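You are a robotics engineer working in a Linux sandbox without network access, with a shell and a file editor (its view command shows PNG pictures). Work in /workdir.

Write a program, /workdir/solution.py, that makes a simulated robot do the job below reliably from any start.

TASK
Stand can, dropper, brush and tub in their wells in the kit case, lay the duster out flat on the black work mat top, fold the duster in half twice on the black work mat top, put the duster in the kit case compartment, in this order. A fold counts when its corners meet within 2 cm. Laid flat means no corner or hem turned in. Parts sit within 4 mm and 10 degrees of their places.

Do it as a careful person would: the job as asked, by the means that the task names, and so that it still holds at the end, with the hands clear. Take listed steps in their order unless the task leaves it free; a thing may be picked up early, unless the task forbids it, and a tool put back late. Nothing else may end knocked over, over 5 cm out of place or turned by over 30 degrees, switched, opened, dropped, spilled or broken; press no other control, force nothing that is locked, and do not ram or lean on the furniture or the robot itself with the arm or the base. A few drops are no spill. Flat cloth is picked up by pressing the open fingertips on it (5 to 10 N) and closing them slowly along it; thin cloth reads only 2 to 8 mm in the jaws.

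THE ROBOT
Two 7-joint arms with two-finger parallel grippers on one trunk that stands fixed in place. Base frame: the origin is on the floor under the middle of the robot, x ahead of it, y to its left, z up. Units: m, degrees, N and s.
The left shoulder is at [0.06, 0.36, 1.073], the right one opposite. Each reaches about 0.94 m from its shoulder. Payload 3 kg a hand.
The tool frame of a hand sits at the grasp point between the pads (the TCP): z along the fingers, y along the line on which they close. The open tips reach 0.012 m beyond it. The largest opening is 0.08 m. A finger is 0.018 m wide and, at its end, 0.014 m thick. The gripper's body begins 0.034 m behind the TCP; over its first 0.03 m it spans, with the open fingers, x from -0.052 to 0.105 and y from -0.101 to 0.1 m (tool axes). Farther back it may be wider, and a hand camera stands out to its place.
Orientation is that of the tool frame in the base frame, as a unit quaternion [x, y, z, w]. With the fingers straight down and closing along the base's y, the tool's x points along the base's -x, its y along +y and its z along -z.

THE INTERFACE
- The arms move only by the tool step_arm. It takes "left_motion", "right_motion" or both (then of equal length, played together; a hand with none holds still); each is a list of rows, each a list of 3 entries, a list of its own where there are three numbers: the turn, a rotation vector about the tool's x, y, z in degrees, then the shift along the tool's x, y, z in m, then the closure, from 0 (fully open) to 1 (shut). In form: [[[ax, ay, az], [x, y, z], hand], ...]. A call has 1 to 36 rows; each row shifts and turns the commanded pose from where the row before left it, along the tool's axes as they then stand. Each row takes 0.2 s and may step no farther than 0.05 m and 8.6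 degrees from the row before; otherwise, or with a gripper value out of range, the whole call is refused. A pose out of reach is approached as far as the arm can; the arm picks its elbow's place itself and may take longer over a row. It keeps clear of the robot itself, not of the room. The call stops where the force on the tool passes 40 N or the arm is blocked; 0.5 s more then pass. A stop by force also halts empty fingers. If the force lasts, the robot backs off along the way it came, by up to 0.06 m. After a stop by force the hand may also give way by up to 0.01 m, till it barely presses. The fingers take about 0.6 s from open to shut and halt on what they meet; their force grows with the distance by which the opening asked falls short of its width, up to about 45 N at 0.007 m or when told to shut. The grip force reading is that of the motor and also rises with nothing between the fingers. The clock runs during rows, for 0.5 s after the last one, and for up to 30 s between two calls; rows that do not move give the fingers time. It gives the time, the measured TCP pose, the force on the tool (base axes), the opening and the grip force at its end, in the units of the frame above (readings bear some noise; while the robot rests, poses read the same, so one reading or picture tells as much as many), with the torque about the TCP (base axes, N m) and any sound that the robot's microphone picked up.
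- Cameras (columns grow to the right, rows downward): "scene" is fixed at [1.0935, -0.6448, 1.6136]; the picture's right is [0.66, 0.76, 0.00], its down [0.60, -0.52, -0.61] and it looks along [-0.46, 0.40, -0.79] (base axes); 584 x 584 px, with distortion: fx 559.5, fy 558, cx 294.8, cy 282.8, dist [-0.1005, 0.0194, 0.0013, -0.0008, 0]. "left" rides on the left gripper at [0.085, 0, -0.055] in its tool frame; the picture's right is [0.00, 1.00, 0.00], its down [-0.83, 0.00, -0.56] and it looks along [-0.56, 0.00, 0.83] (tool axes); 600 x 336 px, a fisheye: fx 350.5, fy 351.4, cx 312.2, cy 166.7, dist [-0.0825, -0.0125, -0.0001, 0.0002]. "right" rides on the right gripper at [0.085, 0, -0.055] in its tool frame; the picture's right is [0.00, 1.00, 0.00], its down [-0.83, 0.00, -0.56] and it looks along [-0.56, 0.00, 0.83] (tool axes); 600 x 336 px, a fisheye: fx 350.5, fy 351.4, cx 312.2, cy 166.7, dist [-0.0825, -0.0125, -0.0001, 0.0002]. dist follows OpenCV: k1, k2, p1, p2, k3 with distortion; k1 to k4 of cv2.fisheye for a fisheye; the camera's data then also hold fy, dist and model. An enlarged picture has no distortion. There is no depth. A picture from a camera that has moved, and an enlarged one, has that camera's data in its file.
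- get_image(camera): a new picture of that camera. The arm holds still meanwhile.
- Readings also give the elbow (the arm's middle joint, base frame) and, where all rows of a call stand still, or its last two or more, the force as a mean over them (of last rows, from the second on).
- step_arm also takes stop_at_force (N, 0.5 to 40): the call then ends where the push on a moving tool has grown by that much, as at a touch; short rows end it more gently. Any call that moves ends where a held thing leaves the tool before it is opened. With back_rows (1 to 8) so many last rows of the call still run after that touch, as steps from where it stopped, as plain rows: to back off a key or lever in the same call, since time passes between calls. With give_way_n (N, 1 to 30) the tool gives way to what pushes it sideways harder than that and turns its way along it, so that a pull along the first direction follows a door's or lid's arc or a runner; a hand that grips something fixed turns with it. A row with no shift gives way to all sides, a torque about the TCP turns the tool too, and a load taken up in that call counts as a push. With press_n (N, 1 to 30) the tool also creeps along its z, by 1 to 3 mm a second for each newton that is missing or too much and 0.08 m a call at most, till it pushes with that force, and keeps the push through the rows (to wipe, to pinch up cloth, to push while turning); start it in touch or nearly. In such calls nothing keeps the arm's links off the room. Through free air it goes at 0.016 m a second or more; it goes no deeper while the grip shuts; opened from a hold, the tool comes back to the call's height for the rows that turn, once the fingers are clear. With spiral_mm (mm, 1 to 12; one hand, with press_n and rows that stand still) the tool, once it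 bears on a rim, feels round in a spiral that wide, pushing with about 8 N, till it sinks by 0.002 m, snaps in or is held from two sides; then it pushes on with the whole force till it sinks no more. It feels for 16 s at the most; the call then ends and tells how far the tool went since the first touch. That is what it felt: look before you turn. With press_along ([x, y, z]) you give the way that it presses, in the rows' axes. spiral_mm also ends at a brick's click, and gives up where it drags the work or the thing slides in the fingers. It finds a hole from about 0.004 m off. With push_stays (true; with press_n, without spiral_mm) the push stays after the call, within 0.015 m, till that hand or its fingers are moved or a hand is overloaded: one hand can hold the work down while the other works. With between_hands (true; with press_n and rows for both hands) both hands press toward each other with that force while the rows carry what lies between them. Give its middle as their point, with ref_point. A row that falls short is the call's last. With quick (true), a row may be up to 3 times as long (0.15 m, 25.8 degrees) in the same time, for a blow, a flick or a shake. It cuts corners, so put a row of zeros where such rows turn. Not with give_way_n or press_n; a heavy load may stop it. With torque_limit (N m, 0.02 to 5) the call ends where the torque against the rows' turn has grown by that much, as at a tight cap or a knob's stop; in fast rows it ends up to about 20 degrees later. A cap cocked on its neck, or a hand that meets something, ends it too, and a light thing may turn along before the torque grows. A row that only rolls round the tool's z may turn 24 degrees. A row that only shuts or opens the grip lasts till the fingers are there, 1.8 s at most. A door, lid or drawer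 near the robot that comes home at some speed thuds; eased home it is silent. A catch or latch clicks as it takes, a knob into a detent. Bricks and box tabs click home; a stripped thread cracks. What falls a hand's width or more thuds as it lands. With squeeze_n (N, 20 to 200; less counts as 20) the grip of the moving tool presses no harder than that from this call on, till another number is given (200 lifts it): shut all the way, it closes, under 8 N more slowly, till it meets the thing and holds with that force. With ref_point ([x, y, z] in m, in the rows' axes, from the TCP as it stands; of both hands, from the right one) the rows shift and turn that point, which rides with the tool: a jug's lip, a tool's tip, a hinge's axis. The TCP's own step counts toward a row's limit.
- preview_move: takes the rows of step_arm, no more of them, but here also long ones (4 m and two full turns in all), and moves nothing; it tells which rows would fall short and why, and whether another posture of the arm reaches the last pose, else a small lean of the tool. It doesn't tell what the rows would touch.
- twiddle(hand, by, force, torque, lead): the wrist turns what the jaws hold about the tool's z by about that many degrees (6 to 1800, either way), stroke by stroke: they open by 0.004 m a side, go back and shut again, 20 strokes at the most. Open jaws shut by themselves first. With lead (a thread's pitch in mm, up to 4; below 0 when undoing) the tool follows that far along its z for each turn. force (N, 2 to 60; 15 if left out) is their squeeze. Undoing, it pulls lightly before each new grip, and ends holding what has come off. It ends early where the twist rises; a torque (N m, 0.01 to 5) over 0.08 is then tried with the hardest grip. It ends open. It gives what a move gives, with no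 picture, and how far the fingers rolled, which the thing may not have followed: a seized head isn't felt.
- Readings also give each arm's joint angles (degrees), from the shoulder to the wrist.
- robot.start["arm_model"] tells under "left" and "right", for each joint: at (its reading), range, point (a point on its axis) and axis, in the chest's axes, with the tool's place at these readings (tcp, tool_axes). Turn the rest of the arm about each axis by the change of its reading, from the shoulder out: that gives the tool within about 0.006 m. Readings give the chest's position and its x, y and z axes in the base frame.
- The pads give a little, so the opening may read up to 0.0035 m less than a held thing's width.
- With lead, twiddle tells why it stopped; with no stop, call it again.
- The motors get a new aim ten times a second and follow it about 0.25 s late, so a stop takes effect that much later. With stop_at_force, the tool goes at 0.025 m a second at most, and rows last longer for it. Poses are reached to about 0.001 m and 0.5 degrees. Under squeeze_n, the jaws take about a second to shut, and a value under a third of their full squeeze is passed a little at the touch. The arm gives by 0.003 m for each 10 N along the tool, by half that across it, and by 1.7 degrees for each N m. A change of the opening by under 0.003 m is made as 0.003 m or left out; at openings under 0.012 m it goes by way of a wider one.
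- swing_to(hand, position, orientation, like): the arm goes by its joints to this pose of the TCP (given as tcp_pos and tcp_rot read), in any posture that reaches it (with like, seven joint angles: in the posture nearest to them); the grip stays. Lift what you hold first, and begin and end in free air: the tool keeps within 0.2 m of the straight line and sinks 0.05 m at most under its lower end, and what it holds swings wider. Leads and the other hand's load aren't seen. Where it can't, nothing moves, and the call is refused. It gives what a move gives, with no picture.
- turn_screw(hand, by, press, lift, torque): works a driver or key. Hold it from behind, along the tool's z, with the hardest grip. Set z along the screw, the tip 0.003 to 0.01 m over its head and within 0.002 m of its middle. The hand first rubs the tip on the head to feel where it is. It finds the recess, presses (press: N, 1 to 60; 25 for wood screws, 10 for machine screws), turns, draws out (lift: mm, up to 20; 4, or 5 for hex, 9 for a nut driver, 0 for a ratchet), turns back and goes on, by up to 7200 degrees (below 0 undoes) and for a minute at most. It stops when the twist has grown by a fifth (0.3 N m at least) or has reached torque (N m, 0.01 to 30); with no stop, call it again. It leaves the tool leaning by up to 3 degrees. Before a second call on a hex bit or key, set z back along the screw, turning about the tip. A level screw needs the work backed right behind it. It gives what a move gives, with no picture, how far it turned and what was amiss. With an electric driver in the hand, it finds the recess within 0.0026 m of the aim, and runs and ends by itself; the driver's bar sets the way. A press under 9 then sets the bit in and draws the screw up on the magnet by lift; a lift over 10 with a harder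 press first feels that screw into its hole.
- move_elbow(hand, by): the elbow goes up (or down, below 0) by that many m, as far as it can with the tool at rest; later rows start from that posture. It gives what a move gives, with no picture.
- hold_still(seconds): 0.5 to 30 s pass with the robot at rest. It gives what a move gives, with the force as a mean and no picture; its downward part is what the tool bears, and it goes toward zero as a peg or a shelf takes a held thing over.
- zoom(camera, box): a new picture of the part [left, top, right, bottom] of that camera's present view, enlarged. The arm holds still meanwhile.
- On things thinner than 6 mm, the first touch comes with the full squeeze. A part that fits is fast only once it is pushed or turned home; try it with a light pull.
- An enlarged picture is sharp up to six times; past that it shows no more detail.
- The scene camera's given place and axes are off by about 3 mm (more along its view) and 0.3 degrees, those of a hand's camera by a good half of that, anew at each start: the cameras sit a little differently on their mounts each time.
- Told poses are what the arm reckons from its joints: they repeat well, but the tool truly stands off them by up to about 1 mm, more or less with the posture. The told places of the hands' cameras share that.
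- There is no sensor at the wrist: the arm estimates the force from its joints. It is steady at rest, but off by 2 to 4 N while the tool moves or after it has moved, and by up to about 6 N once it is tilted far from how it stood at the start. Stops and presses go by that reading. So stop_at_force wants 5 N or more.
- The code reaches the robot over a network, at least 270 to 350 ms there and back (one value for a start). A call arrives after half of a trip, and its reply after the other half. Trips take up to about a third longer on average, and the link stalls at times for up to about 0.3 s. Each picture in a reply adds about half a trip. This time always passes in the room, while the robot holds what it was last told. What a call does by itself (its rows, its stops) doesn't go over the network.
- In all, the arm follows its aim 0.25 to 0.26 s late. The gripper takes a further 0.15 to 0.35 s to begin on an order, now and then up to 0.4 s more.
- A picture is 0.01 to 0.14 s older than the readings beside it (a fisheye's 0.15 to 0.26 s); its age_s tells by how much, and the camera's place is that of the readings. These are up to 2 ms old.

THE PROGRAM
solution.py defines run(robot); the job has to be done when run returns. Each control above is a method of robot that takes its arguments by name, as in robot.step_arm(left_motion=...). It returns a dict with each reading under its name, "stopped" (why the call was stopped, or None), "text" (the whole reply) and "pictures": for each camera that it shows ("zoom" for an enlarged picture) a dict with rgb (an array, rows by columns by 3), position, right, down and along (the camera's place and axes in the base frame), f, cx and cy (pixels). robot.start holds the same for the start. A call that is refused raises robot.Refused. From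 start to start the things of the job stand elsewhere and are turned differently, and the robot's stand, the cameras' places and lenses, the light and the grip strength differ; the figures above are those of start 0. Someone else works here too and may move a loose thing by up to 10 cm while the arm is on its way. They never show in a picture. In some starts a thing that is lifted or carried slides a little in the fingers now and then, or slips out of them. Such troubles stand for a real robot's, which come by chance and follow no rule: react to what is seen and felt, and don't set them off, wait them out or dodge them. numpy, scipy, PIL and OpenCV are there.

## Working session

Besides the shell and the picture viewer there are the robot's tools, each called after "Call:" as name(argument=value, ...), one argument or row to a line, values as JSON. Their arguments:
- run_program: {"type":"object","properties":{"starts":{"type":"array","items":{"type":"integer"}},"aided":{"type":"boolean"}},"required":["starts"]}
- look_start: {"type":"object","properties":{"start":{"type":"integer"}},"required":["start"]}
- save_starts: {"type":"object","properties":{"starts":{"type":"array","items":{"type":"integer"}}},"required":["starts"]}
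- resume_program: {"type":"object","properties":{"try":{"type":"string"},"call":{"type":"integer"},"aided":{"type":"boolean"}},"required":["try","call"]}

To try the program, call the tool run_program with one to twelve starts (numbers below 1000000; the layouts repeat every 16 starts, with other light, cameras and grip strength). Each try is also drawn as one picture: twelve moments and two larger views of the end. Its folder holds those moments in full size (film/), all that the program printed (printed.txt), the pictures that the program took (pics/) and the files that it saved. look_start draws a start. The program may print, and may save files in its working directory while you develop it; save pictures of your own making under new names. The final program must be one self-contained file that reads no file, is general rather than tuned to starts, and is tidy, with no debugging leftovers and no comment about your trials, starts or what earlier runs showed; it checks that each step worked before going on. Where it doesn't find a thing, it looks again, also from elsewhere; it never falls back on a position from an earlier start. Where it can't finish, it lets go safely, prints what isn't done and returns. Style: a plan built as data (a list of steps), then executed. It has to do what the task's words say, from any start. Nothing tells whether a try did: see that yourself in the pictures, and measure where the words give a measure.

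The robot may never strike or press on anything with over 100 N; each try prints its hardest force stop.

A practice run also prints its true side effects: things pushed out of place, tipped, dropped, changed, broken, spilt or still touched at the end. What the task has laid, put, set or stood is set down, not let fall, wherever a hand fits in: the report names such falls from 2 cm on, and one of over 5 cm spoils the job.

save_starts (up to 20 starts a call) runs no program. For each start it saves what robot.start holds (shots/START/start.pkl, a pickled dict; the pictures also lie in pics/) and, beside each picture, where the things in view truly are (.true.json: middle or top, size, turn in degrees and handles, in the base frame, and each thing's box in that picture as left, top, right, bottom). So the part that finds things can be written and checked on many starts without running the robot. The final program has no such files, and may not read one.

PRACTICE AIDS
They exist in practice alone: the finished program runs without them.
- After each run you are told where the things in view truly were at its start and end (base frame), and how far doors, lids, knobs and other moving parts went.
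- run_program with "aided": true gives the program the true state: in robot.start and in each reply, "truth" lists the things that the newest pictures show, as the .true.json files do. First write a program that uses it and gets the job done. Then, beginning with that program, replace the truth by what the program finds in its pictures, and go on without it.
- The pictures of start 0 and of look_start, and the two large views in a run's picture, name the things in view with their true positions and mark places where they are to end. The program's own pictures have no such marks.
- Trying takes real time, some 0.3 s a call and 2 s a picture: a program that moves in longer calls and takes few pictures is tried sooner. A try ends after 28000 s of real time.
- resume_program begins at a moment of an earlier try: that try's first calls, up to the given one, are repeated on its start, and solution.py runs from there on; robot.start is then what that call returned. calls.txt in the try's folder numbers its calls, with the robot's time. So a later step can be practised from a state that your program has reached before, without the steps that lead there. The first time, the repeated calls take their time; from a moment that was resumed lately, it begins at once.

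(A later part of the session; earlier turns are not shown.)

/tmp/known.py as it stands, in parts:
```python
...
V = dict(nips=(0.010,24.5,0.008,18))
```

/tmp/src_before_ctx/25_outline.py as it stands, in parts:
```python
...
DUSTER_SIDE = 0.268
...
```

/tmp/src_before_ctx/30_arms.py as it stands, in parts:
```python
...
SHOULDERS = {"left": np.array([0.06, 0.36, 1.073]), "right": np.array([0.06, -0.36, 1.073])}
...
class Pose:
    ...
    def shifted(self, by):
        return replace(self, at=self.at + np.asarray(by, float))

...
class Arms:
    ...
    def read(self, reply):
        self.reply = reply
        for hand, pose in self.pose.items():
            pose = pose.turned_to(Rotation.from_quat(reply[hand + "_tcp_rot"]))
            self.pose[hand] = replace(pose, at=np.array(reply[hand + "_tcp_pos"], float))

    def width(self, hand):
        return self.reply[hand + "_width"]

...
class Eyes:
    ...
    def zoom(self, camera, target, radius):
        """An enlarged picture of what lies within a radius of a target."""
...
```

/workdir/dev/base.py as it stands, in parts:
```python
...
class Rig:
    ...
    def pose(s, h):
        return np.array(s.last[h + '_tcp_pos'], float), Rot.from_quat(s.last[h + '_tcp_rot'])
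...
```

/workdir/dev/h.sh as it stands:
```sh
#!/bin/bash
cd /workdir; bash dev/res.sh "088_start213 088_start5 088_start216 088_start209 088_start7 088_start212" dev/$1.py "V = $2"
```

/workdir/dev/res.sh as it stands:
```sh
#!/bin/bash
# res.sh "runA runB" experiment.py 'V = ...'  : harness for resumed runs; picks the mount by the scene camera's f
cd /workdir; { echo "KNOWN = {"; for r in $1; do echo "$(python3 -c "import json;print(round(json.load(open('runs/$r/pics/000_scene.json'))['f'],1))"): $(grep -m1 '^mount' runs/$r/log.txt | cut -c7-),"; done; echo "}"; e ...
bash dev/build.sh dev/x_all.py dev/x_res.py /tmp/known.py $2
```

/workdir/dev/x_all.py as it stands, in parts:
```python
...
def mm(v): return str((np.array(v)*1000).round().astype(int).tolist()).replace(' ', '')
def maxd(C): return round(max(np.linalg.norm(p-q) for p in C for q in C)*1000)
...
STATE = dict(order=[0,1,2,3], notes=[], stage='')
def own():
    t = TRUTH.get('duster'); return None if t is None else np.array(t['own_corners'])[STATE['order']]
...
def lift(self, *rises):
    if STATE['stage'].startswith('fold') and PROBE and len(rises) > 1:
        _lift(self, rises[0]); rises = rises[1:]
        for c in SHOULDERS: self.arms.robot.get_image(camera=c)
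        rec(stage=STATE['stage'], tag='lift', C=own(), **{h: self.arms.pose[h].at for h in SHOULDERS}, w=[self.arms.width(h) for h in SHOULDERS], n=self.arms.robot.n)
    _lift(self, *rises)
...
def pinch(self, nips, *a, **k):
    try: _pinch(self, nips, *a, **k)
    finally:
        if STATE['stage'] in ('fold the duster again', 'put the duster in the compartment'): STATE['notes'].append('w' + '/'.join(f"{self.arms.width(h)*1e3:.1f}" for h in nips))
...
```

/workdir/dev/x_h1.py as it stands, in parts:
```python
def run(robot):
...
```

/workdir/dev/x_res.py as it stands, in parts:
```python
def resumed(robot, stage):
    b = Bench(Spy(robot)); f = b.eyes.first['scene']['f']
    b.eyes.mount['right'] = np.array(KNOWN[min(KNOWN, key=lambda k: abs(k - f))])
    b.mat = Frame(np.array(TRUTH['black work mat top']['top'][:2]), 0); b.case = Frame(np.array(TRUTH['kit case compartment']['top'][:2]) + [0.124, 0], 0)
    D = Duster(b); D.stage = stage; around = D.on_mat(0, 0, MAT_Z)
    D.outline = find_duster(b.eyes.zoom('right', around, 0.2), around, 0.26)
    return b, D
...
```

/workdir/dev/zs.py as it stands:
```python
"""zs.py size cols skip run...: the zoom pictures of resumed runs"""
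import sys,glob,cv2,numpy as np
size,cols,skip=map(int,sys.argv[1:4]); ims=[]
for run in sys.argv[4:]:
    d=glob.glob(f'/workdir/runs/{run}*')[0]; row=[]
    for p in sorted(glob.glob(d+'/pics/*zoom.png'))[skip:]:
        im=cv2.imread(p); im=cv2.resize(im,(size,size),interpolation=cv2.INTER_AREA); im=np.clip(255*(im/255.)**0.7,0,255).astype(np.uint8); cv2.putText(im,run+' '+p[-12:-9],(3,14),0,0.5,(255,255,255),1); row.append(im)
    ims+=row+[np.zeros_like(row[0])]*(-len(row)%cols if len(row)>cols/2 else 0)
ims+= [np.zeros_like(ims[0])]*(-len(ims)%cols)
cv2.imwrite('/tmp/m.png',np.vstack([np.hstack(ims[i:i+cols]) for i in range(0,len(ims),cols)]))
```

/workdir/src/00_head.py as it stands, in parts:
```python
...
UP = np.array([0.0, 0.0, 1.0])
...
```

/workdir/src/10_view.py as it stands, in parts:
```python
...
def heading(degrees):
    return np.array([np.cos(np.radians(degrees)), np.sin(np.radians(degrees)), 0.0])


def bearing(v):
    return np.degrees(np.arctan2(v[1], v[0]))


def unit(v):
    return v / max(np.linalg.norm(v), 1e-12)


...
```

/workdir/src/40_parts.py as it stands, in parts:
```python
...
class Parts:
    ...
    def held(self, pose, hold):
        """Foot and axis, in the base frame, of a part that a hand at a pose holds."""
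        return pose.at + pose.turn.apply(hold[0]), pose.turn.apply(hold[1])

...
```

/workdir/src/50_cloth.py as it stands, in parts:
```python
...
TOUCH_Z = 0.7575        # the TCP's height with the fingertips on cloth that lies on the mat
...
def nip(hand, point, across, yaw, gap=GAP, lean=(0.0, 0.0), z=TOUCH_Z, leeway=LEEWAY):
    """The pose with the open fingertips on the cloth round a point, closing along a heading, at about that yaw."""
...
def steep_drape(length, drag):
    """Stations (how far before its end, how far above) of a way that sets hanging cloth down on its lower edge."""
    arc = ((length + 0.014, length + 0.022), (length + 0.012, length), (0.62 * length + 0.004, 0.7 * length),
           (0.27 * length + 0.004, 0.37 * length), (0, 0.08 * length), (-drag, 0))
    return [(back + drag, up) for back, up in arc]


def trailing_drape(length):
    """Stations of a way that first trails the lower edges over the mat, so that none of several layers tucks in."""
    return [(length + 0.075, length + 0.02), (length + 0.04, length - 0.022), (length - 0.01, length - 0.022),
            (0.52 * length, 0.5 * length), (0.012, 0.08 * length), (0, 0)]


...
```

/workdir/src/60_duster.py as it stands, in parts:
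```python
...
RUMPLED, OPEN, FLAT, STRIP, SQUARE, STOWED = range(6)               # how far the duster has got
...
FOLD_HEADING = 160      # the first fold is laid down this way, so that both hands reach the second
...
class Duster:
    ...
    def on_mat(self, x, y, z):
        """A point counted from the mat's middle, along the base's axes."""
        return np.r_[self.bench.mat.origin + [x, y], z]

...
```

Call:
resume_program(
  try="088_start213",
  call=140,
  aided=true,
)

```text
start 213: the program ran to its end; ended at 298 s after 15 calls; force stops 0; side effects: ck duster is still touched; picture: runs/092_start213/film.png
truly, at the start (base frame, m): spray can middle [0.881, -0.376, 0.794], turned 160.0 degrees; oil dropper middle [0.586, -0.354, 0.777], turned 40.0 degrees; dusting brush middle [0.667, -0.329, 0.786], turned -104.0 degrees; swab tub middle [0.732, -0.362, 0.779], turned -95.0 degrees; duster middle [0.668, 0.14, 0.756], its own corners [[0.582, 0.23, 0.746], [0.566, 0.047, 0.745], [0.776, 0.052, 0.745], [0.774, 0.233, 0.745]], 54% lying open; black work mat top top [0.73, -0.145, 0.742], turned -90.0 degrees; kit case compartment top [0.675, -0.517, 0.744], turned -90.0 degrees; rag dish middle [0.67, 0.14, 0.751], turned -89.0 degrees; kit case middle [0.71, -0.517, 0.757], turned -90.0 degrees; new battery middle [0.62, 0.288, 0.771], turned -82.0 degrees; thick lens middle [0.718, 0.36, 0.85], turned -90.0 degrees; reflector cup middle [0.718, 0.36, 0.833], turned -90.0 degrees; lantern head middle [0.718, 0.36, 0.825], turned -90.0 degrees
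truly, at the end (base frame, m): spray can middle [0.8, -0.445, 0.798], turned 160.0 degrees; oil dropper middle [0.8, -0.491, 0.781], turned 100.0 degrees; dusting brush middle [0.8, -0.532, 0.789], turned -63.0 degrees; swab tub middle [0.799, -0.584, 0.783], turned -46.0 degrees; duster middle [0.686, -0.19, 0.75], its own corners [[0.776, -0.161, 0.744], [0.768, -0.168, 0.743], [0.766, -0.154, 0.745], [0.771, -0.16, 0.744]], 24% lying open; black work mat top top [0.73, -0.145, 0.742], turned -90.0 degrees; kit case compartment top [0.675, -0.517, 0.744], turned -90.0 degrees; kit case middle [0.71, -0.517, 0.757], turned -90.0 degrees; rag dish middle [0.67, 0.14, 0.751], turned -89.0 degrees
lift a [-1,-3,-1,5] t [-1,5,2,2] [3.5, 3.5] end a [0,-7,1,5] t [1,4,-7,2] 14
```

```bash
cd /workdir; python3 dev/zs.py 380 4 1 092; grep '^#' runs/092_start213/log.txt | cut -c1-330 | head -12
```

```text
#1 zoom camera=right,box=[176, 18, 445, 287]
#2 t=274.3 real=12 l27,r27   | l [0.6337,-0.1169,0.7831] F[-0.8,0.6,0.0] w0.0605 g0.0 J[50,52,-12,94,-6,12,30] R0.13 T0.09 | r [0.747,-0.1542,0.7819] F[-0.1,-0.9,-0.7] w0.0605 g0.1 J[2,65,22,60,-10,72,-142] R-0.0 T0.21
#3 t=276.0 real=14 l4,r4,stop_at_force=7   | l [0.6341,-0.1174,0.7615] F[0.0,1.1,0.3] w0.0605 g0.2 J[50,55,-11,92,-6,11,31] R0.13 T0.12 | r [0.7478,-0.1543,0.7613] F[1.0,0.2,0.7] w0.0605 g0.0 J[2,68,21,58,-10,72,-142] R-0.02 T0.07
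#4 t=284.6 real=30 l18,r18,press_n=7,press_along=[0.36513804858040944, -0.0015956358759722843, 0.930952017788802]   | l [0.6346,-0.1191,0.7598] F[1.3,-0.7,7.1] w0.0035 g33.8 J[50,55,-11,92,-6,11,30] R-0.09 T0.30 | r [0.7484,-0.1541,0.7583] F[-3.0,0.8,7.7] w0.0101 g31.2 J[2,68,21,59,-11,71,-143] R-0.2 T0.03
#5 t=288.1 real=37 r8   | r [0.7481,-0.1542,0.7599] F[-1.6,0.4,0.1] w0.0035 g34.1 J[2,68,21,58,-10,71,-142] R0.02 T0.15
#6 zoom camera=right,box=[172, 58, 449, 336]
#7 t=289.8 real=42 l2,r2   | l [0.6347,-0.1174,0.7947] F[4.3,0.5,-1.1] w0.0035 g34.1 J[50,50,-11,94,-6,13,30] R-0.0 T0.15 | r [0.75,-0.1553,0.7989] F[-3.8,-0.3,-1.1] w0.0035 g34.0 J[1,64,22,60,-10,74,-142] R0.02 T0.27
#8 zoom camera=right,box=[172, 58, 449, 336]
#9 t=291.7 real=47 l3,r3   | l [0.6352,-0.1186,0.8592] F[3.8,-0.1,-1.4] w0.0035 g34.0 J[50,43,-11,97,-6,18,29] R-0.08 T0.19 | r [0.751,-0.1551,0.8592] F[-3.2,-0.6,-1.7] w0.0035 g34.4 J[1,59,23,61,-9,78,-141] R0.0 T0.20
#10 t=293.5 real=51 l5,r5   | l [0.7033,-0.0476,0.8943] F[3.7,-0.9,0.2] w0.0035 g33.9 J[53,44,-23,93,-18,25,24] R12.17 T0.25 | r [0.8118,-0.1017,0.8946] F[-3.9,0.0,1.8] w0.0035 g33.4 J[-1,64,29,52,1,67,-138] R-12.29 T0.15
#11 t=297.3 real=60 l15,r15   | l [0.6124,-0.2049,0.7658] F[3.5,1.7,1.0] w0.0035 g33.9 J[64,65,-22,72,-17,31,40] R11.98 T0.35 | r [0.7207,-0.2602,0.7655] F[-4.8,2.5,1.2] w0.0035 g34.2 J[-23,55,30,93,3,43,-154] R-12.64 T0.10
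#12 zoom camera=right,box=[172, 58, 449, 336]
```

View /tmp/m.png

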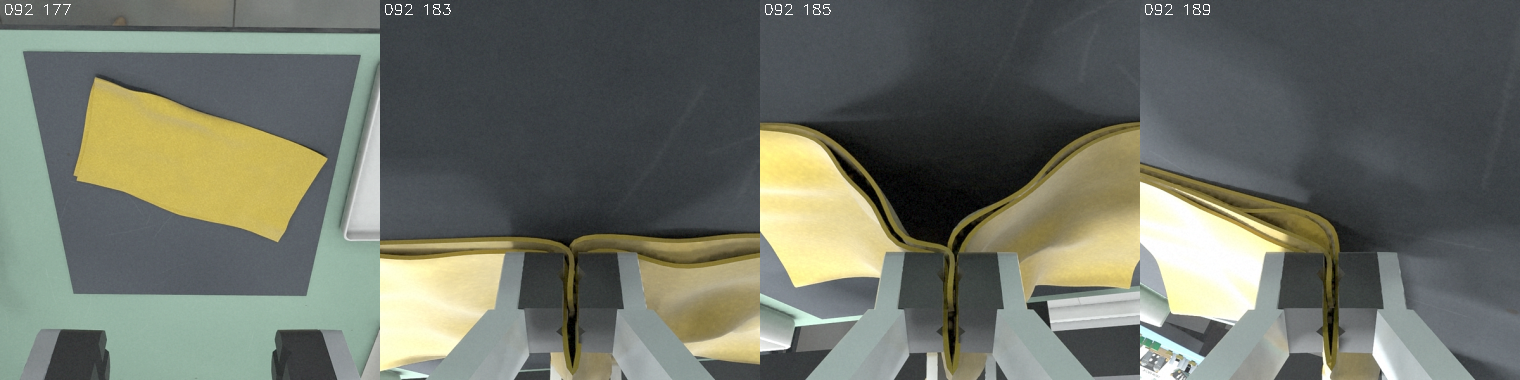

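```bash
cd /workdir; python3 - <<'E'
import cv2,glob,numpy as np
ims=[]
for r,k in (('092',2),('092',3),('089',2),('089',3)):
    ps=sorted(glob.glob(f'runs/{r}*/pics/*zoom.png')); print(r,[p[-12:] for p in ps])
    im=cv2.imread(ps[k]); h,w=im.shape[:2]; im=im[int(h*.5):,int(w*.35):int(w*.65)]
    im=cv2.resize(im,(390,650),interpolation=cv2.INTER_CUBIC); ims.append(np.clip(255*(im/255.)**0.55,0,255).astype(np.uint8))
cv2.imwrite('/tmp/m.png',np.hstack(ims))
E
bash dev/h.sh x_h1 "dict(steps=3)"
```

```text
092 ['173_zoom.png', '177_zoom.png', '183_zoom.png', '185_zoom.png', '189_zoom.png']
092 ['173_zoom.png', '177_zoom.png', '183_zoom.png', '185_zoom.png', '189_zoom.png']
089 ['172_zoom.png', '176_zoom.png', '180_zoom.png', '183_zoom.png', '185_zoom.png', '187_zoom.png', '189_zoom.png', '191_zoom.png', '196_zoom.png']
089 ['172_zoom.png', '176_zoom.png', '180_zoom.png', '183_zoom.png', '185_zoom.png', '187_zoom.png', '189_zoom.png', '191_zoom.png', '196_zoom.png']
```

View /tmp/m.png

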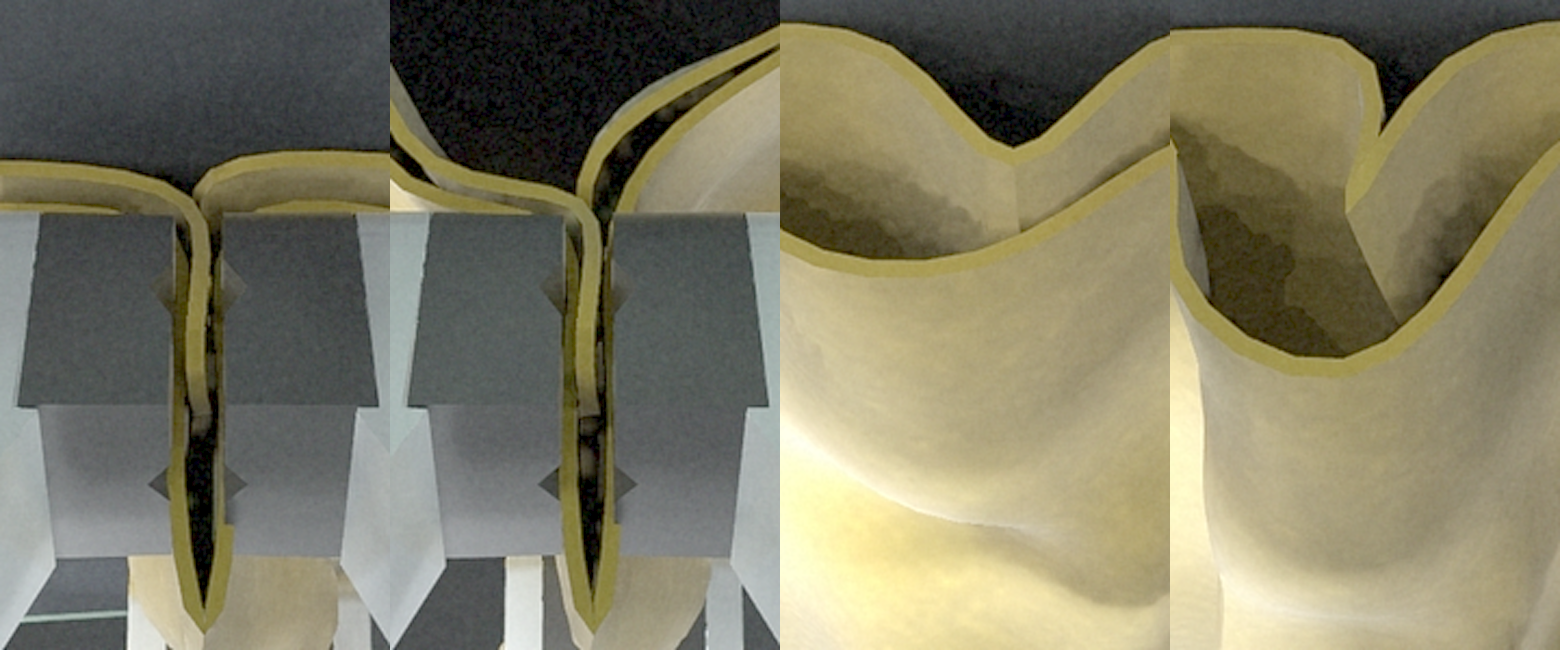

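Call:
resume_program(
  try="088_start213",
  call=140,
  aided=true,
)

```text
start 213: the program ran to its end; ended at 299 s after 15 calls; force stops 0; side effects: ck duster is still touched; picture: runs/093_start213/film.png
truly, at the start (base frame, m): spray can middle [0.881, -0.376, 0.794], turned 160.0 degrees; oil dropper middle [0.586, -0.354, 0.777], turned 40.0 degrees; dusting brush middle [0.667, -0.329, 0.786], turned -104.0 degrees; swab tub middle [0.732, -0.362, 0.779], turned -95.0 degrees; duster middle [0.668, 0.14, 0.756], its own corners [[0.582, 0.23, 0.746], [0.566, 0.047, 0.745], [0.776, 0.052, 0.745], [0.774, 0.233, 0.745]], 54% lying open; black work mat top top [0.73, -0.145, 0.742], turned -90.0 degrees; kit case compartment top [0.675, -0.517, 0.744], turned -90.0 degrees; rag dish middle [0.67, 0.14, 0.751], turned -89.0 degrees; kit case middle [0.71, -0.517, 0.757], turned -90.0 degrees; new battery middle [0.62, 0.288, 0.771], turned -82.0 degrees; thick lens middle [0.718, 0.36, 0.85], turned -90.0 degrees; reflector cup middle [0.718, 0.36, 0.833], turned -90.0 degrees; lantern head middle [0.718, 0.36, 0.825], turned -90.0 degrees
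truly, at the end (base frame, m): spray can middle [0.8, -0.445, 0.798], turned 160.0 degrees; oil dropper middle [0.8, -0.491, 0.781], turned 100.0 degrees; dusting brush middle [0.8, -0.532, 0.789], turned -63.0 degrees; swab tub middle [0.799, -0.584, 0.783], turned -46.0 degrees; duster middle [0.697, -0.194, 0.749], its own corners [[0.789, -0.171, 0.743], [0.78, -0.183, 0.743], [0.776, -0.161, 0.744], [0.781, -0.156, 0.745]], 24% lying open; black work mat top top [0.73, -0.145, 0.742], turned -90.0 degrees; kit case compartment top [0.675, -0.517, 0.744], turned -90.0 degrees; kit case middle [0.71, -0.517, 0.757], turned -90.0 degrees; rag dish middle [0.67, 0.14, 0.751], turned -89.0 degrees
lift a [0,-6,0,6] t [6,9,3,7] [3.5, 3.5] end a [-6,-8,6,8] t [10,4,-14,1] 27
```

```bash
cd /workdir; cat > dev/zc.py <<'E'
"""zc.py run...: close-ups of the jaws in the zoom pictures of resumed runs"""
import cv2,glob,numpy as np,sys
rows=[]
for r in sys.argv[1:]:
    ps=sorted(glob.glob(f'/workdir/runs/{r}*/pics/*zoom.png'))[2:]; ims=[]
    for p in ps[-4:]:
        im=cv2.imread(p); h,w=im.shape[:2]; im=im[int(h*.42):,int(w*.2):int(w*.8)]
        im=cv2.resize(im,(380,368),interpolation=cv2.INTER_AREA); im=np.clip(255*(im/255.)**0.55,0,255).astype(np.uint8); cv2.putText(im,r+' '+p[-12:-9],(3,14),0,0.5,(255,255,255),1); ims.append(im)
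    rows.append(np.hstack(ims+[np.zeros_like(im)]*(4-len(ims))))
cv2.imwrite('/tmp/m.png',np.vstack(rows))
E
python3 dev/zc.py 093 090; bash dev/h.sh x_h1 "dict(nips=(0.010,24.5,0.0055,26), gap=0.05, hold=26)"
```

```text
(no output)
```

View /tmp/m.png

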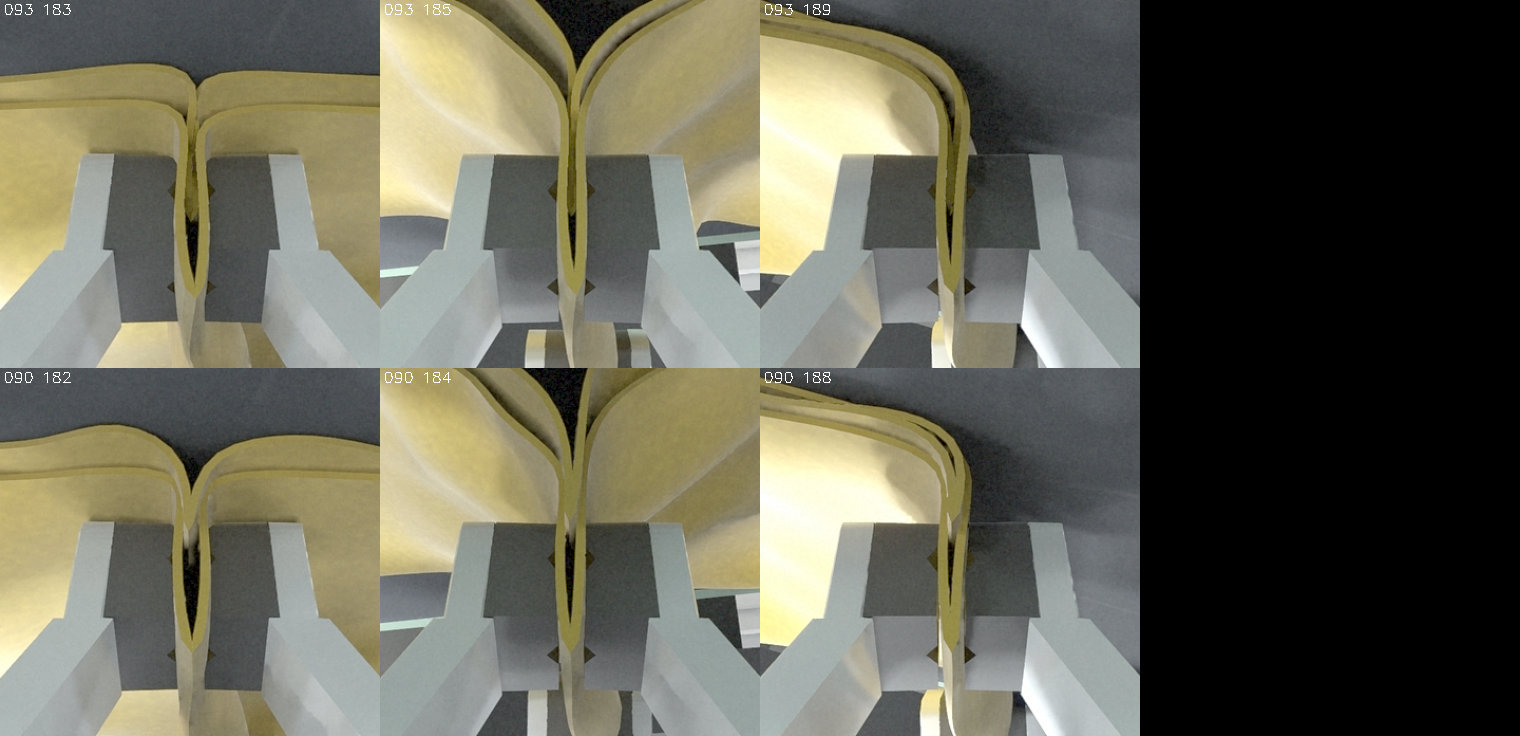

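Call:
resume_program(
  try="088_start213",
  call=140,
  aided=true,
)

```text
start 213: the program ran to its end; ended at 292 s after 14 calls; force stops 0; side effects: ck duster is still touched; picture: runs/094_start213/film.png
truly, at the start (base frame, m): spray can middle [0.881, -0.376, 0.794], turned 160.0 degrees; oil dropper middle [0.586, -0.354, 0.777], turned 40.0 degrees; dusting brush middle [0.667, -0.329, 0.786], turned -104.0 degrees; swab tub middle [0.732, -0.362, 0.779], turned -95.0 degrees; duster middle [0.668, 0.14, 0.756], its own corners [[0.582, 0.23, 0.746], [0.566, 0.047, 0.745], [0.776, 0.052, 0.745], [0.774, 0.233, 0.745]], 54% lying open; black work mat top top [0.73, -0.145, 0.742], turned -90.0 degrees; kit case compartment top [0.675, -0.517, 0.744], turned -90.0 degrees; rag dish middle [0.67, 0.14, 0.751], turned -89.0 degrees; kit case middle [0.71, -0.517, 0.757], turned -90.0 degrees; new battery middle [0.62, 0.288, 0.771], turned -82.0 degrees; thick lens middle [0.718, 0.36, 0.85], turned -90.0 degrees; reflector cup middle [0.718, 0.36, 0.833], turned -90.0 degrees; lantern head middle [0.718, 0.36, 0.825], turned -90.0 degrees
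truly, at the end (base frame, m): spray can middle [0.8, -0.445, 0.798], turned 160.0 degrees; oil dropper middle [0.8, -0.491, 0.781], turned 100.0 degrees; dusting brush middle [0.8, -0.532, 0.789], turned -63.0 degrees; swab tub middle [0.799, -0.584, 0.783], turned -46.0 degrees; duster middle [0.653, -0.175, 0.749], its own corners [[0.741, -0.137, 0.743], [0.733, -0.15, 0.743], [0.725, -0.13, 0.744], [0.736, -0.135, 0.743]], 24% lying open; black work mat top top [0.73, -0.145, 0.742], turned -90.0 degrees; kit case compartment top [0.675, -0.517, 0.744], turned -90.0 degrees; kit case middle [0.71, -0.517, 0.757], turned -90.0 degrees; rag dish middle [0.67, 0.14, 0.751], turned -89.0 degrees
lift a [0,0,1,-1] t [9,8,10,15] [2.4, 3.8] end a [1,-12,5,6] t [4,3,-11,4] 22
```

```bash
cd /workdir; python3 dev/zc.py 094 092; grep '^#' runs/094_start213/log.txt | cut -c1-330 | sed -n 3,6p; bash dev/h.sh x_h1 "dict(nips=(0.010,24.5,0.008,18), gap=0.06, film=1, both=1)"
```

```text
#3 t=277.4 real=11 l4,r4,stop_at_force=7   | l [0.6335,-0.117,0.7611] F[-0.1,1.5,0.0] w0.0486 g0.2 J[50,55,-11,92,-6,11,30] R0.02 T0.12 | r [0.7506,-0.1567,0.7606] F[0.2,-0.4,0.3] w0.0493 g0.0 J[8,83,16,27,-2,92,-146] R0.04 T0.23
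#4 t=281.6 real=19 l16,r16,press_n=7,press_along=[0.42599348693676087, -0.0008372015649928919, 0.9047258414464568]   | l [0.6347,-0.1174,0.7591] F[0.3,2.1,7.9] w0.0024 g16.7 J[50,55,-11,92,-6,11,31] R0.05 T0.16 | r [0.7514,-0.1563,0.7587] F[-0.8,-0.1,9.2] w0.0038 g28.3 J[8,83,16,28,-2,91,-146] R0.06 T0.15
#5 zoom camera=right,box=[172, 58, 449, 336]
#6 t=284.0 real=25 l2,r2   | l [0.6155,-0.1104,0.795] F[1.8,0.4,0.5] w0.0024 g17.2 J[52,48,-12,100,-6,11,31] R0.09 T0.34 | r [0.7352,-0.1506,0.7936] F[-3.7,0.0,-0.5] w0.0038 g29.0 J[6,68,15,51,0,84,-146] R-0.02 T0.28
```

View /tmp/m.png

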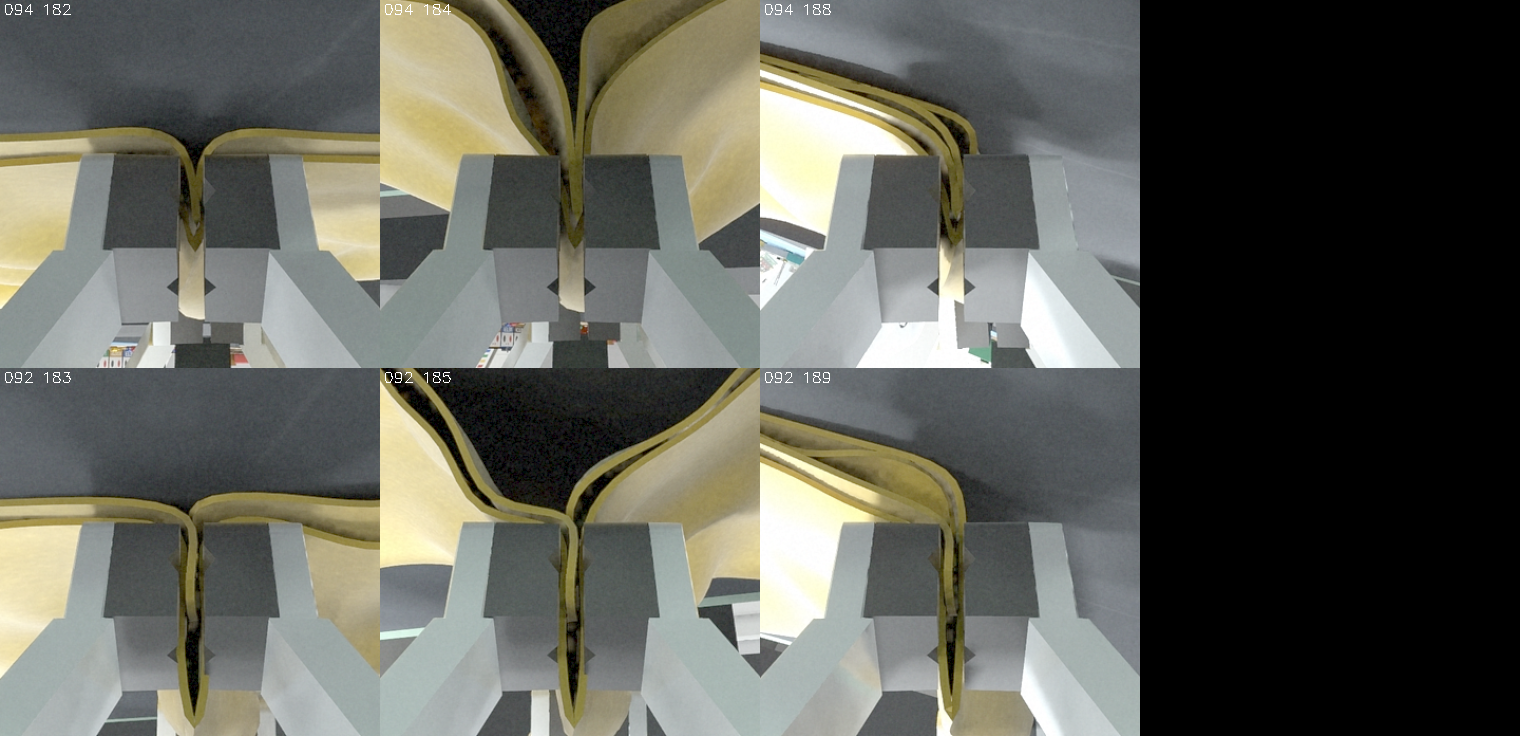

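```bash
cd /workdir; cat > dev/x_h2.py <<'E'
def run(robot):
    b, D = resumed(robot, STRIP); A = b.arms; H = D.hands; STATE['order'] = V.get('order', [3, 2, 1, 0])
    corners = D.outline.corners(FOLD_HEADING + 180)
    closed, opened = corners[:2].mean(0), corners[2:].mean(0)
    toward = unit(corners[2] - corners[3]); across = np.cross(toward, UP); sh = V.get('shift', 0) * toward
    gap, gapl, force = V.get('gap', 0.06), V.get('gapl', V.get('gap', 0.06)), V.get('force', 7)
    print('band', mm([((D.outline.rim - opened) @ across)[abs((D.outline.rim - opened) @ toward - s) < 0.007].max() for s in (-0.037, 0, 0.037)]),
          'closed', mm([((D.outline.rim - closed) @ across)[abs((D.outline.rim - closed) @ toward - s) < 0.007].min() for s in (-0.037, 0, 0.037)]))
    def leaning(hand, point, lean, side, gap):
        return nip(hand, point + sh, bearing(toward), bearing(across) - 90 - 90 * side, gap, -side * lean * across[:2], TOUCH_Z + 0.001, leeway=0)
    il, ll, ir, lr = V.get('nips', (0.010, 24.5, 0.021, 7))
    nips = {'left': leaning('left', closed - il * across, ll, 1, gapl), 'right': leaning('right', opened + ir * across, lr, -1, gap)}
    def pic(hands=('right',)):
        for c in hands: b.eyes.zoom(c, A.pose[c].at, 0.04)
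    def show(tag):
        pic()
        C = own(); t = unit(np.cross(UP, A.pose['right'].at - A.pose['left'].at)); a = np.cross(t, UP)
        print(tag, 'a', mm((C - C.mean(0)) @ a), 't', mm((C - C.mean(0)) @ t), maxd(C), end=' | ')
    H.pinch(nips, thickest=0.0055, leeway=0, force=force); pic(SHOULDERS); print([round(A.width(h) * 1e3, 1) for h in SHOULDERS])
    H.held["right"] = replace(H.held["right"].shifted(-V.get('apart', 0.003) * across), lean=V.get('hold', 18) * across[:2])
    L, turn = (DUSTER_SIDE - gap) / 2 + 0.005, -10
    toward = heading(bearing(toward) + turn)
    H.lift(0.04, L + 0.03)
    def drape(st, z=0.765, trail=20, y=-0.09, tw=toward): H.drape(st, end=D.on_mat(-0.06, y, z), toward=tw, turn=turn, trail=trail)
    def up(**k): drape([(0.04, 0.6 * L), (0.1, L + 0.03)], **k)
    def hold(base, d=(0, 0, 0)):
        H.held = dict(base, right=base['right'].shifted(np.array([-across, toward, UP]).T @ d))
    base = dict(H.held)
    exec(V['do'])
E
cat > /tmp/do.txt <<'E'
drape(trailing_drape(L)); show('base')
drape([(-0.015, 0)]); show('drag15')
drape([(-0.035, 0)]); show('drag35')
drape([(-0.035, -0.005)]); show('low')
up(); drape([(L + 0.075, L + 0.02), (L + 0.04, L - 0.04), (0.07, 0.04), (0.02, 0.02)]); show('shallow_hi'); drape([(0, 0)]); show('shallow')
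up(); drape(steep_drape(L, 0.012)); show('steep')
up(); hold(base, (0.006, 0, 0)); drape(trailing_drape(L)); show('apart6')
up(); hold(base, (-0.01, 0, 0)); drape(trailing_drape(L)); show('closer10')
up(); hold(base); drape(trailing_drape(L), trail=0); show('trail0')
E
bash dev/h.sh x_h2 "dict(nips=(0.010,24.5,0.006,24), gap=0.06, hold=22, do='''$(cat /tmp/do.txt)''')"
```

```text
(no output)
```

Call:
resume_program(
  try="088_start213",
  call=140,
  aided=true,
)

```text
start 213: the program crashed; ended at 291 s after 14 calls; force stops 0; side effects: ck duster is still touched; picture: runs/095_start213/film.png
truly, at the start (base frame, m): spray can middle [0.881, -0.376, 0.794], turned 160.0 degrees; oil dropper middle [0.586, -0.354, 0.777], turned 40.0 degrees; dusting brush middle [0.667, -0.329, 0.786], turned -104.0 degrees; swab tub middle [0.732, -0.362, 0.779], turned -95.0 degrees; duster middle [0.668, 0.14, 0.756], its own corners [[0.582, 0.23, 0.746], [0.566, 0.047, 0.745], [0.776, 0.052, 0.745], [0.774, 0.233, 0.745]], 54% lying open; black work mat top top [0.73, -0.145, 0.742], turned -90.0 degrees; kit case compartment top [0.675, -0.517, 0.744], turned -90.0 degrees; rag dish middle [0.67, 0.14, 0.751], turned -89.0 degrees; kit case middle [0.71, -0.517, 0.757], turned -90.0 degrees; new battery middle [0.62, 0.288, 0.771], turned -82.0 degrees; thick lens middle [0.718, 0.36, 0.85], turned -90.0 degrees; reflector cup middle [0.718, 0.36, 0.833], turned -90.0 degrees; lantern head middle [0.718, 0.36, 0.825], turned -90.0 degrees
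truly, at the end (base frame, m): spray can middle [0.8, -0.445, 0.798], turned 160.0 degrees; oil dropper middle [0.8, -0.491, 0.781], turned 100.0 degrees; dusting brush middle [0.8, -0.532, 0.789], turned -63.0 degrees; swab tub middle [0.799, -0.584, 0.783], turned -46.0 degrees; duster middle [0.677, -0.21, 0.75], its own corners [[0.773, -0.178, 0.743], [0.742, -0.185, 0.743], [0.744, -0.169, 0.743], [0.764, -0.175, 0.743]], 24% lying open; black work mat top top [0.73, -0.145, 0.742], turned -90.0 degrees; kit case compartment top [0.675, -0.517, 0.744], turned -90.0 degrees; kit case middle [0.71, -0.517, 0.757], turned -90.0 degrees; rag dish middle [0.67, 0.14, 0.751], turned -89.0 degrees
band [135,133,131] closed [-131,-134,-131]
[3.5, 4.6]
base a [7,-14,-8,15] t [6,2,-15,7] 32 | Traceback (most recent call last):
  File "<frozen runpy>", line 203, in _run_module_as_main
  File "<frozen runpy>", line 88, in _run_code
  File "solution.py", line 1854, in run
    exec(V['do'])
    ~~~~^^^^^^^^^
  File "<string>", line 2, in <module>
  File "solution.py", line 1849, in drape
    def drape(st, z=0.765, trail=20, y=-0.09, tw=toward): H.drape(st, end=D.on_mat(-0.06, y, z), toward=tw, turn=turn, trail=trail)
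                                                          ~~~~~~~^^^^^^^^^^^^^^^^^^^^^^^^^^^^^^^^^^^^^^^^^^^^^^^^^^^^^^^^^^^^^^^^^^
  File "solution.py", line 1343, in drape
    self.carry(way[1:], step)
    ~~~~~~~~~~^^^^^^^^^^^^^^^
  File "solution.py", line 1331, in carry
    self.go(poses, step)
    ~~~~~~~^^^^^^^^^^^^^
  File "solution.py", line 1247, in go
    self.arms.move({hand: [in_reach(hand, at[hand], self.leeway) for at in poses] for hand in poses[0]}, step)
                                                                                              ~~~~~^^^
IndexError: list index out of range
```

```bash
cd /workdir; python3 dev/zs.py 380 4 1 095; grep '^#' runs/095_start213/log.txt | cut -c1-330 | sed -n 3,6p; head -c 1500 dev/x_f2.py; echo ......; head -c 1200 dev/x_f3.py
```

```text
#3 t=276.2 real=11 l4,r4,stop_at_force=7   | l [0.6342,-0.1174,0.7618] F[-0.6,1.9,0.4] w0.0605 g0.2 J[50,55,-11,92,-6,11,31] R0.13 T0.10 | r [0.7506,-0.1557,0.7613] F[0.1,0.5,0.4] w0.0605 g0.0 J[4,76,21,41,-8,84,-144] R0.08 T0.09
#4 t=281.5 real=23 l18,r18,press_n=7,press_along=[0.41154263964079985, -0.002966809897710286, 0.9113856778535165]   | l [0.6351,-0.1184,0.7589] F[2.6,0.0,7.0] w0.0035 g33.8 J[49,55,-11,92,-6,10,30] R-0.2 T0.17 | r [0.7523,-0.1554,0.7586] F[-2.5,-0.7,5.9] w0.0046 g27.0 J[5,77,21,40,-8,84,-144] R0.13 T0.32
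#5 zoom camera=left,box=[171, 58, 448, 336]
#6 zoom camera=right,box=[172, 58, 449, 336]
import json
def rec(**k): log('REC', json.dumps(k, default=lambda v: np.round(v, 5).tolist()))
def to_strip(b, D):
    o = find_duster(View(b.eyes.first['scene']), np.array([0.8,-0.2,0]), 0.7, 0.003)
    log('===== dish'); D.look(o.middle); dus('dish'); D.lift_from_dish(); D.lay_away()
    for k in range(4):
        log('===== pass 2'); D.look(); dus('away')
        try: D.lay_toward(); break
        except Trouble as e:
            log('TROUBLE', e); say(D, 'retry', str(e)[-40:])
            if max(b.arms.pose[h].at[2] for h in D.hands.held) > 0.8: raise
            D.hands.smooth_out({'left': heading(180), 'right': heading(180)}); K['lap'] += 0.004
    o = D.look(); own = dus('flat'); C = by_place(own); D.order = order = [int(np.argmin(np.linalg.norm(own-c, axis=1))) for c in C]
    D.pull_taut(); o = D.look(); dus('taut'); D.notes.clear()
    F = np.array([-heading(FOLD_HEADING), heading(FOLD_HEADING-90)]).T
    log('===== fold 1'); D.fold_once(); o = D.look(); C = dus('fold1')[order]; rec(stage='f1', tag='done', C=C, Q=o.corners(FOLD_HEADING+180))
    say(D, 'f1', mm((C[3]-C[0])@F), mm((C[2]-C[1])@F))
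def fold2(b, D, V):
    H, A = D.hands, b.arms
    def note(tag, cams=('right',), toward=None, show=True):
        for c in cams: b.eyes.look(c)
        C = dus(tag)[D.order]; rec(stage='f2', tag=tag, C=C, **{h: A.pose[h].at for h in SHOULDERS}, w=[A.width(h) for h in SHOULDERS])
        F = np.array([-np.cross(toward, UP), -toward]).T; X = (C - A.pose['right'].at)@F
       ......

def trials(b, D, n):
    H, A = D.hands, b.arms; Q = D.outline.corners(FOLD_HEADING + 180); C0 = dus('strip')[D.order]
    t0 = unit((C0[2]+C0[1]-C0[3]-C0[0])*[1,1,0]); closed0 = ((Q[0]+Q[1])/2 - C0.mean(0)) @ np.array([np.cross(t0, UP), t0]).T
    print('closed', mm(closed0)); k0 = RNG.integers(4)
    for k in range(n):
        mode, gap = [('A', 0.056), ('B', 0.056), ('A', 0.068), ('B', 0.068)][(k + k0) % 4]
        log('===== trial', k); C = dus('before')[D.order]; toward = unit((C[2]+C[1]-C[3]-C[0])*[1,1,0]); across = np.cross(toward, UP); F = np.array([-across, -toward]).T
        off = RNG.uniform(-0.003, 0.003, 2); m = C.mean(0)
        at = {'left': m + (closed0[0]-0.010)*across + (closed0[1]-off[0])*toward, 'right': m + 0.013*across - off[1]*toward}
        N = {h: nip(h, at[h], bearing(toward), bearing(across) - 90 - side * 90, gap, -side * 22 * across[:2], TOUCH_Z + 0.001) for h, side in (('left', 1), ('right', -1))}
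        if k == 0: H.hover(N)
        else: A.play({h: [p.shifted(0.012*UP)] for h, p in N.items()})
        A.play({h: [p] for h, p in N.items()}, step=0.006, stop_at_force=7)
        G = {h: A.pose[h].opened(gap) for h in N}; stop = 0.016 if mode == 'B' e
```

View /tmp/m.png

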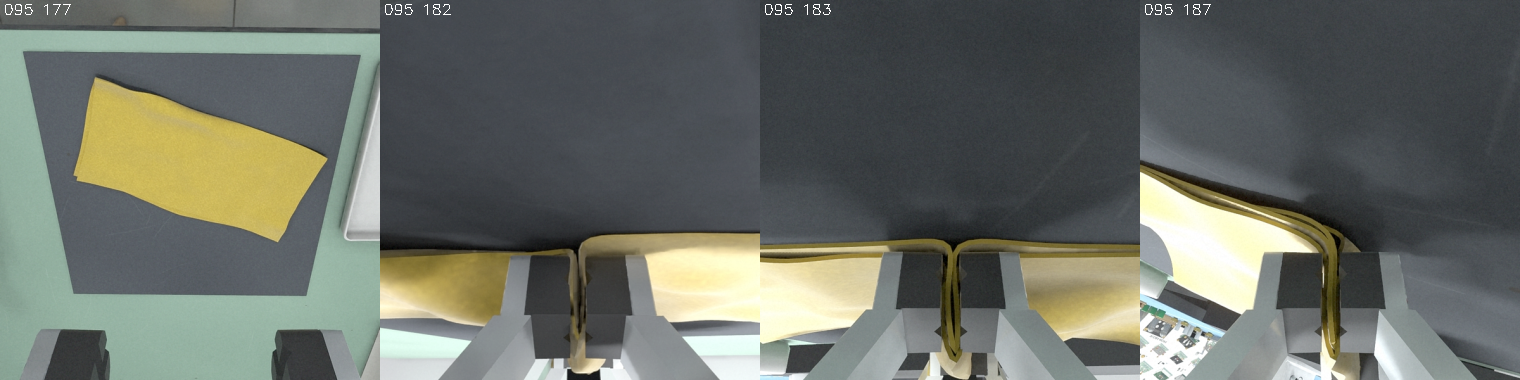

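```bash
cd /workdir; sed -i 's/H.drape(st, end=/H.drape(st if len(st) > 1 else st * 2, end=/' dev/x_h2.py
python3 - <<'E'
s=open('/workdir/dev/x_h2.py').read()
s=s.replace("""mm([((D.outline.rim - opened) @ across)[abs((D.outline.rim - opened) @ toward - s) < 0.007].max() for""","""mm([-((D.outline.rim - opened) @ across)[abs((D.outline.rim - opened) @ toward - s) < 0.007].min() for""")
s=s.replace("""mm([((D.outline.rim - closed) @ across)[abs((D.outline.rim - closed) @ toward - s) < 0.007].min() for""","""mm([((D.outline.rim - closed) @ across)[abs((D.outline.rim - closed) @ toward - s) < 0.007].max() for""")
open('/workdir/dev/x_h2.py','w').write(s)
E
bash dev/h.sh x_h2 "dict(nips=(0.017,16,0.006,24), gap=0.06, hold=22, do='''$(cat /tmp/do.txt)''')"
```

```text
(no output)
```

Call:
resume_program(
  try="088_start213",
  call=140,
  aided=true,
)

```text
start 213: the program ran to its end; ended at 350 s after 50 calls; force stops 0; side effects: ck duster is still touched; picture: runs/096_start213/film.png
truly, at the start (base frame, m): spray can middle [0.881, -0.376, 0.794], turned 160.0 degrees; oil dropper middle [0.586, -0.354, 0.777], turned 40.0 degrees; dusting brush middle [0.667, -0.329, 0.786], turned -104.0 degrees; swab tub middle [0.732, -0.362, 0.779], turned -95.0 degrees; duster middle [0.668, 0.14, 0.756], its own corners [[0.582, 0.23, 0.746], [0.566, 0.047, 0.745], [0.776, 0.052, 0.745], [0.774, 0.233, 0.745]], 54% lying open; black work mat top top [0.73, -0.145, 0.742], turned -90.0 degrees; kit case compartment top [0.675, -0.517, 0.744], turned -90.0 degrees; rag dish middle [0.67, 0.14, 0.751], turned -89.0 degrees; kit case middle [0.71, -0.517, 0.757], turned -90.0 degrees; new battery middle [0.62, 0.288, 0.771], turned -82.0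 degrees; thick lens middle [0.718, 0.36, 0.85], turned -90.0 degrees; reflector cup middle [0.718, 0.36, 0.833], turned -90.0 degrees; lantern head middle [0.718, 0.36, 0.825], turned -90.0 degrees
truly, at the end (base frame, m): spray can middle [0.8, -0.445, 0.798], turned 160.0 degrees; oil dropper middle [0.8, -0.491, 0.781], turned 100.0 degrees; dusting brush middle [0.8, -0.532, 0.789], turned -63.0 degrees; swab tub middle [0.799, -0.584, 0.783], turned -46.0 degrees; duster middle [0.608, -0.169, 0.749], its own corners [[0.705, -0.143, 0.743], [0.683, -0.143, 0.743], [0.681, -0.134, 0.745], [0.693, -0.138, 0.743]], 24% lying open; black work mat top top [0.73, -0.145, 0.742], turned -90.0 degrees; kit case compartment top [0.675, -0.517, 0.744], turned -90.0 degrees; kit case middle [0.71, -0.517, 0.757], turned -90.0 degrees; rag dish middle [0.67, 0.14, 0.751], turned -89.0 degrees
band [2,5,2] closed [5,3,2]
[3.8, 4.2]
base a [-2,-5,0,8] t [2,1,-5,2] 13 | drag15 a [-2,-6,0,8] t [1,1,-5,2] 14 | drag35 a [-2,-6,0,8] t [1,1,-4,2] 14 | low a [-1,-10,-3,14] t [2,1,-5,1] 24 | shallow_hi a [-4,-5,1,8] t [6,-1,-13,8] 23 | shallow a [1,-11,-6,15] t [2,1,-7,4] 26 | steep a [-2,-9,-1,12] t [3,3,-9,3] 21 | apart6 a [-3,-5,-1,10] t [2,1,-4,2] 15 | closer10 a [-6,-2,0,8] t [2,0,-5,3] 14 | trail0 a [1,-11,-5,14] t [3,0,-7,4] 26 |
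```

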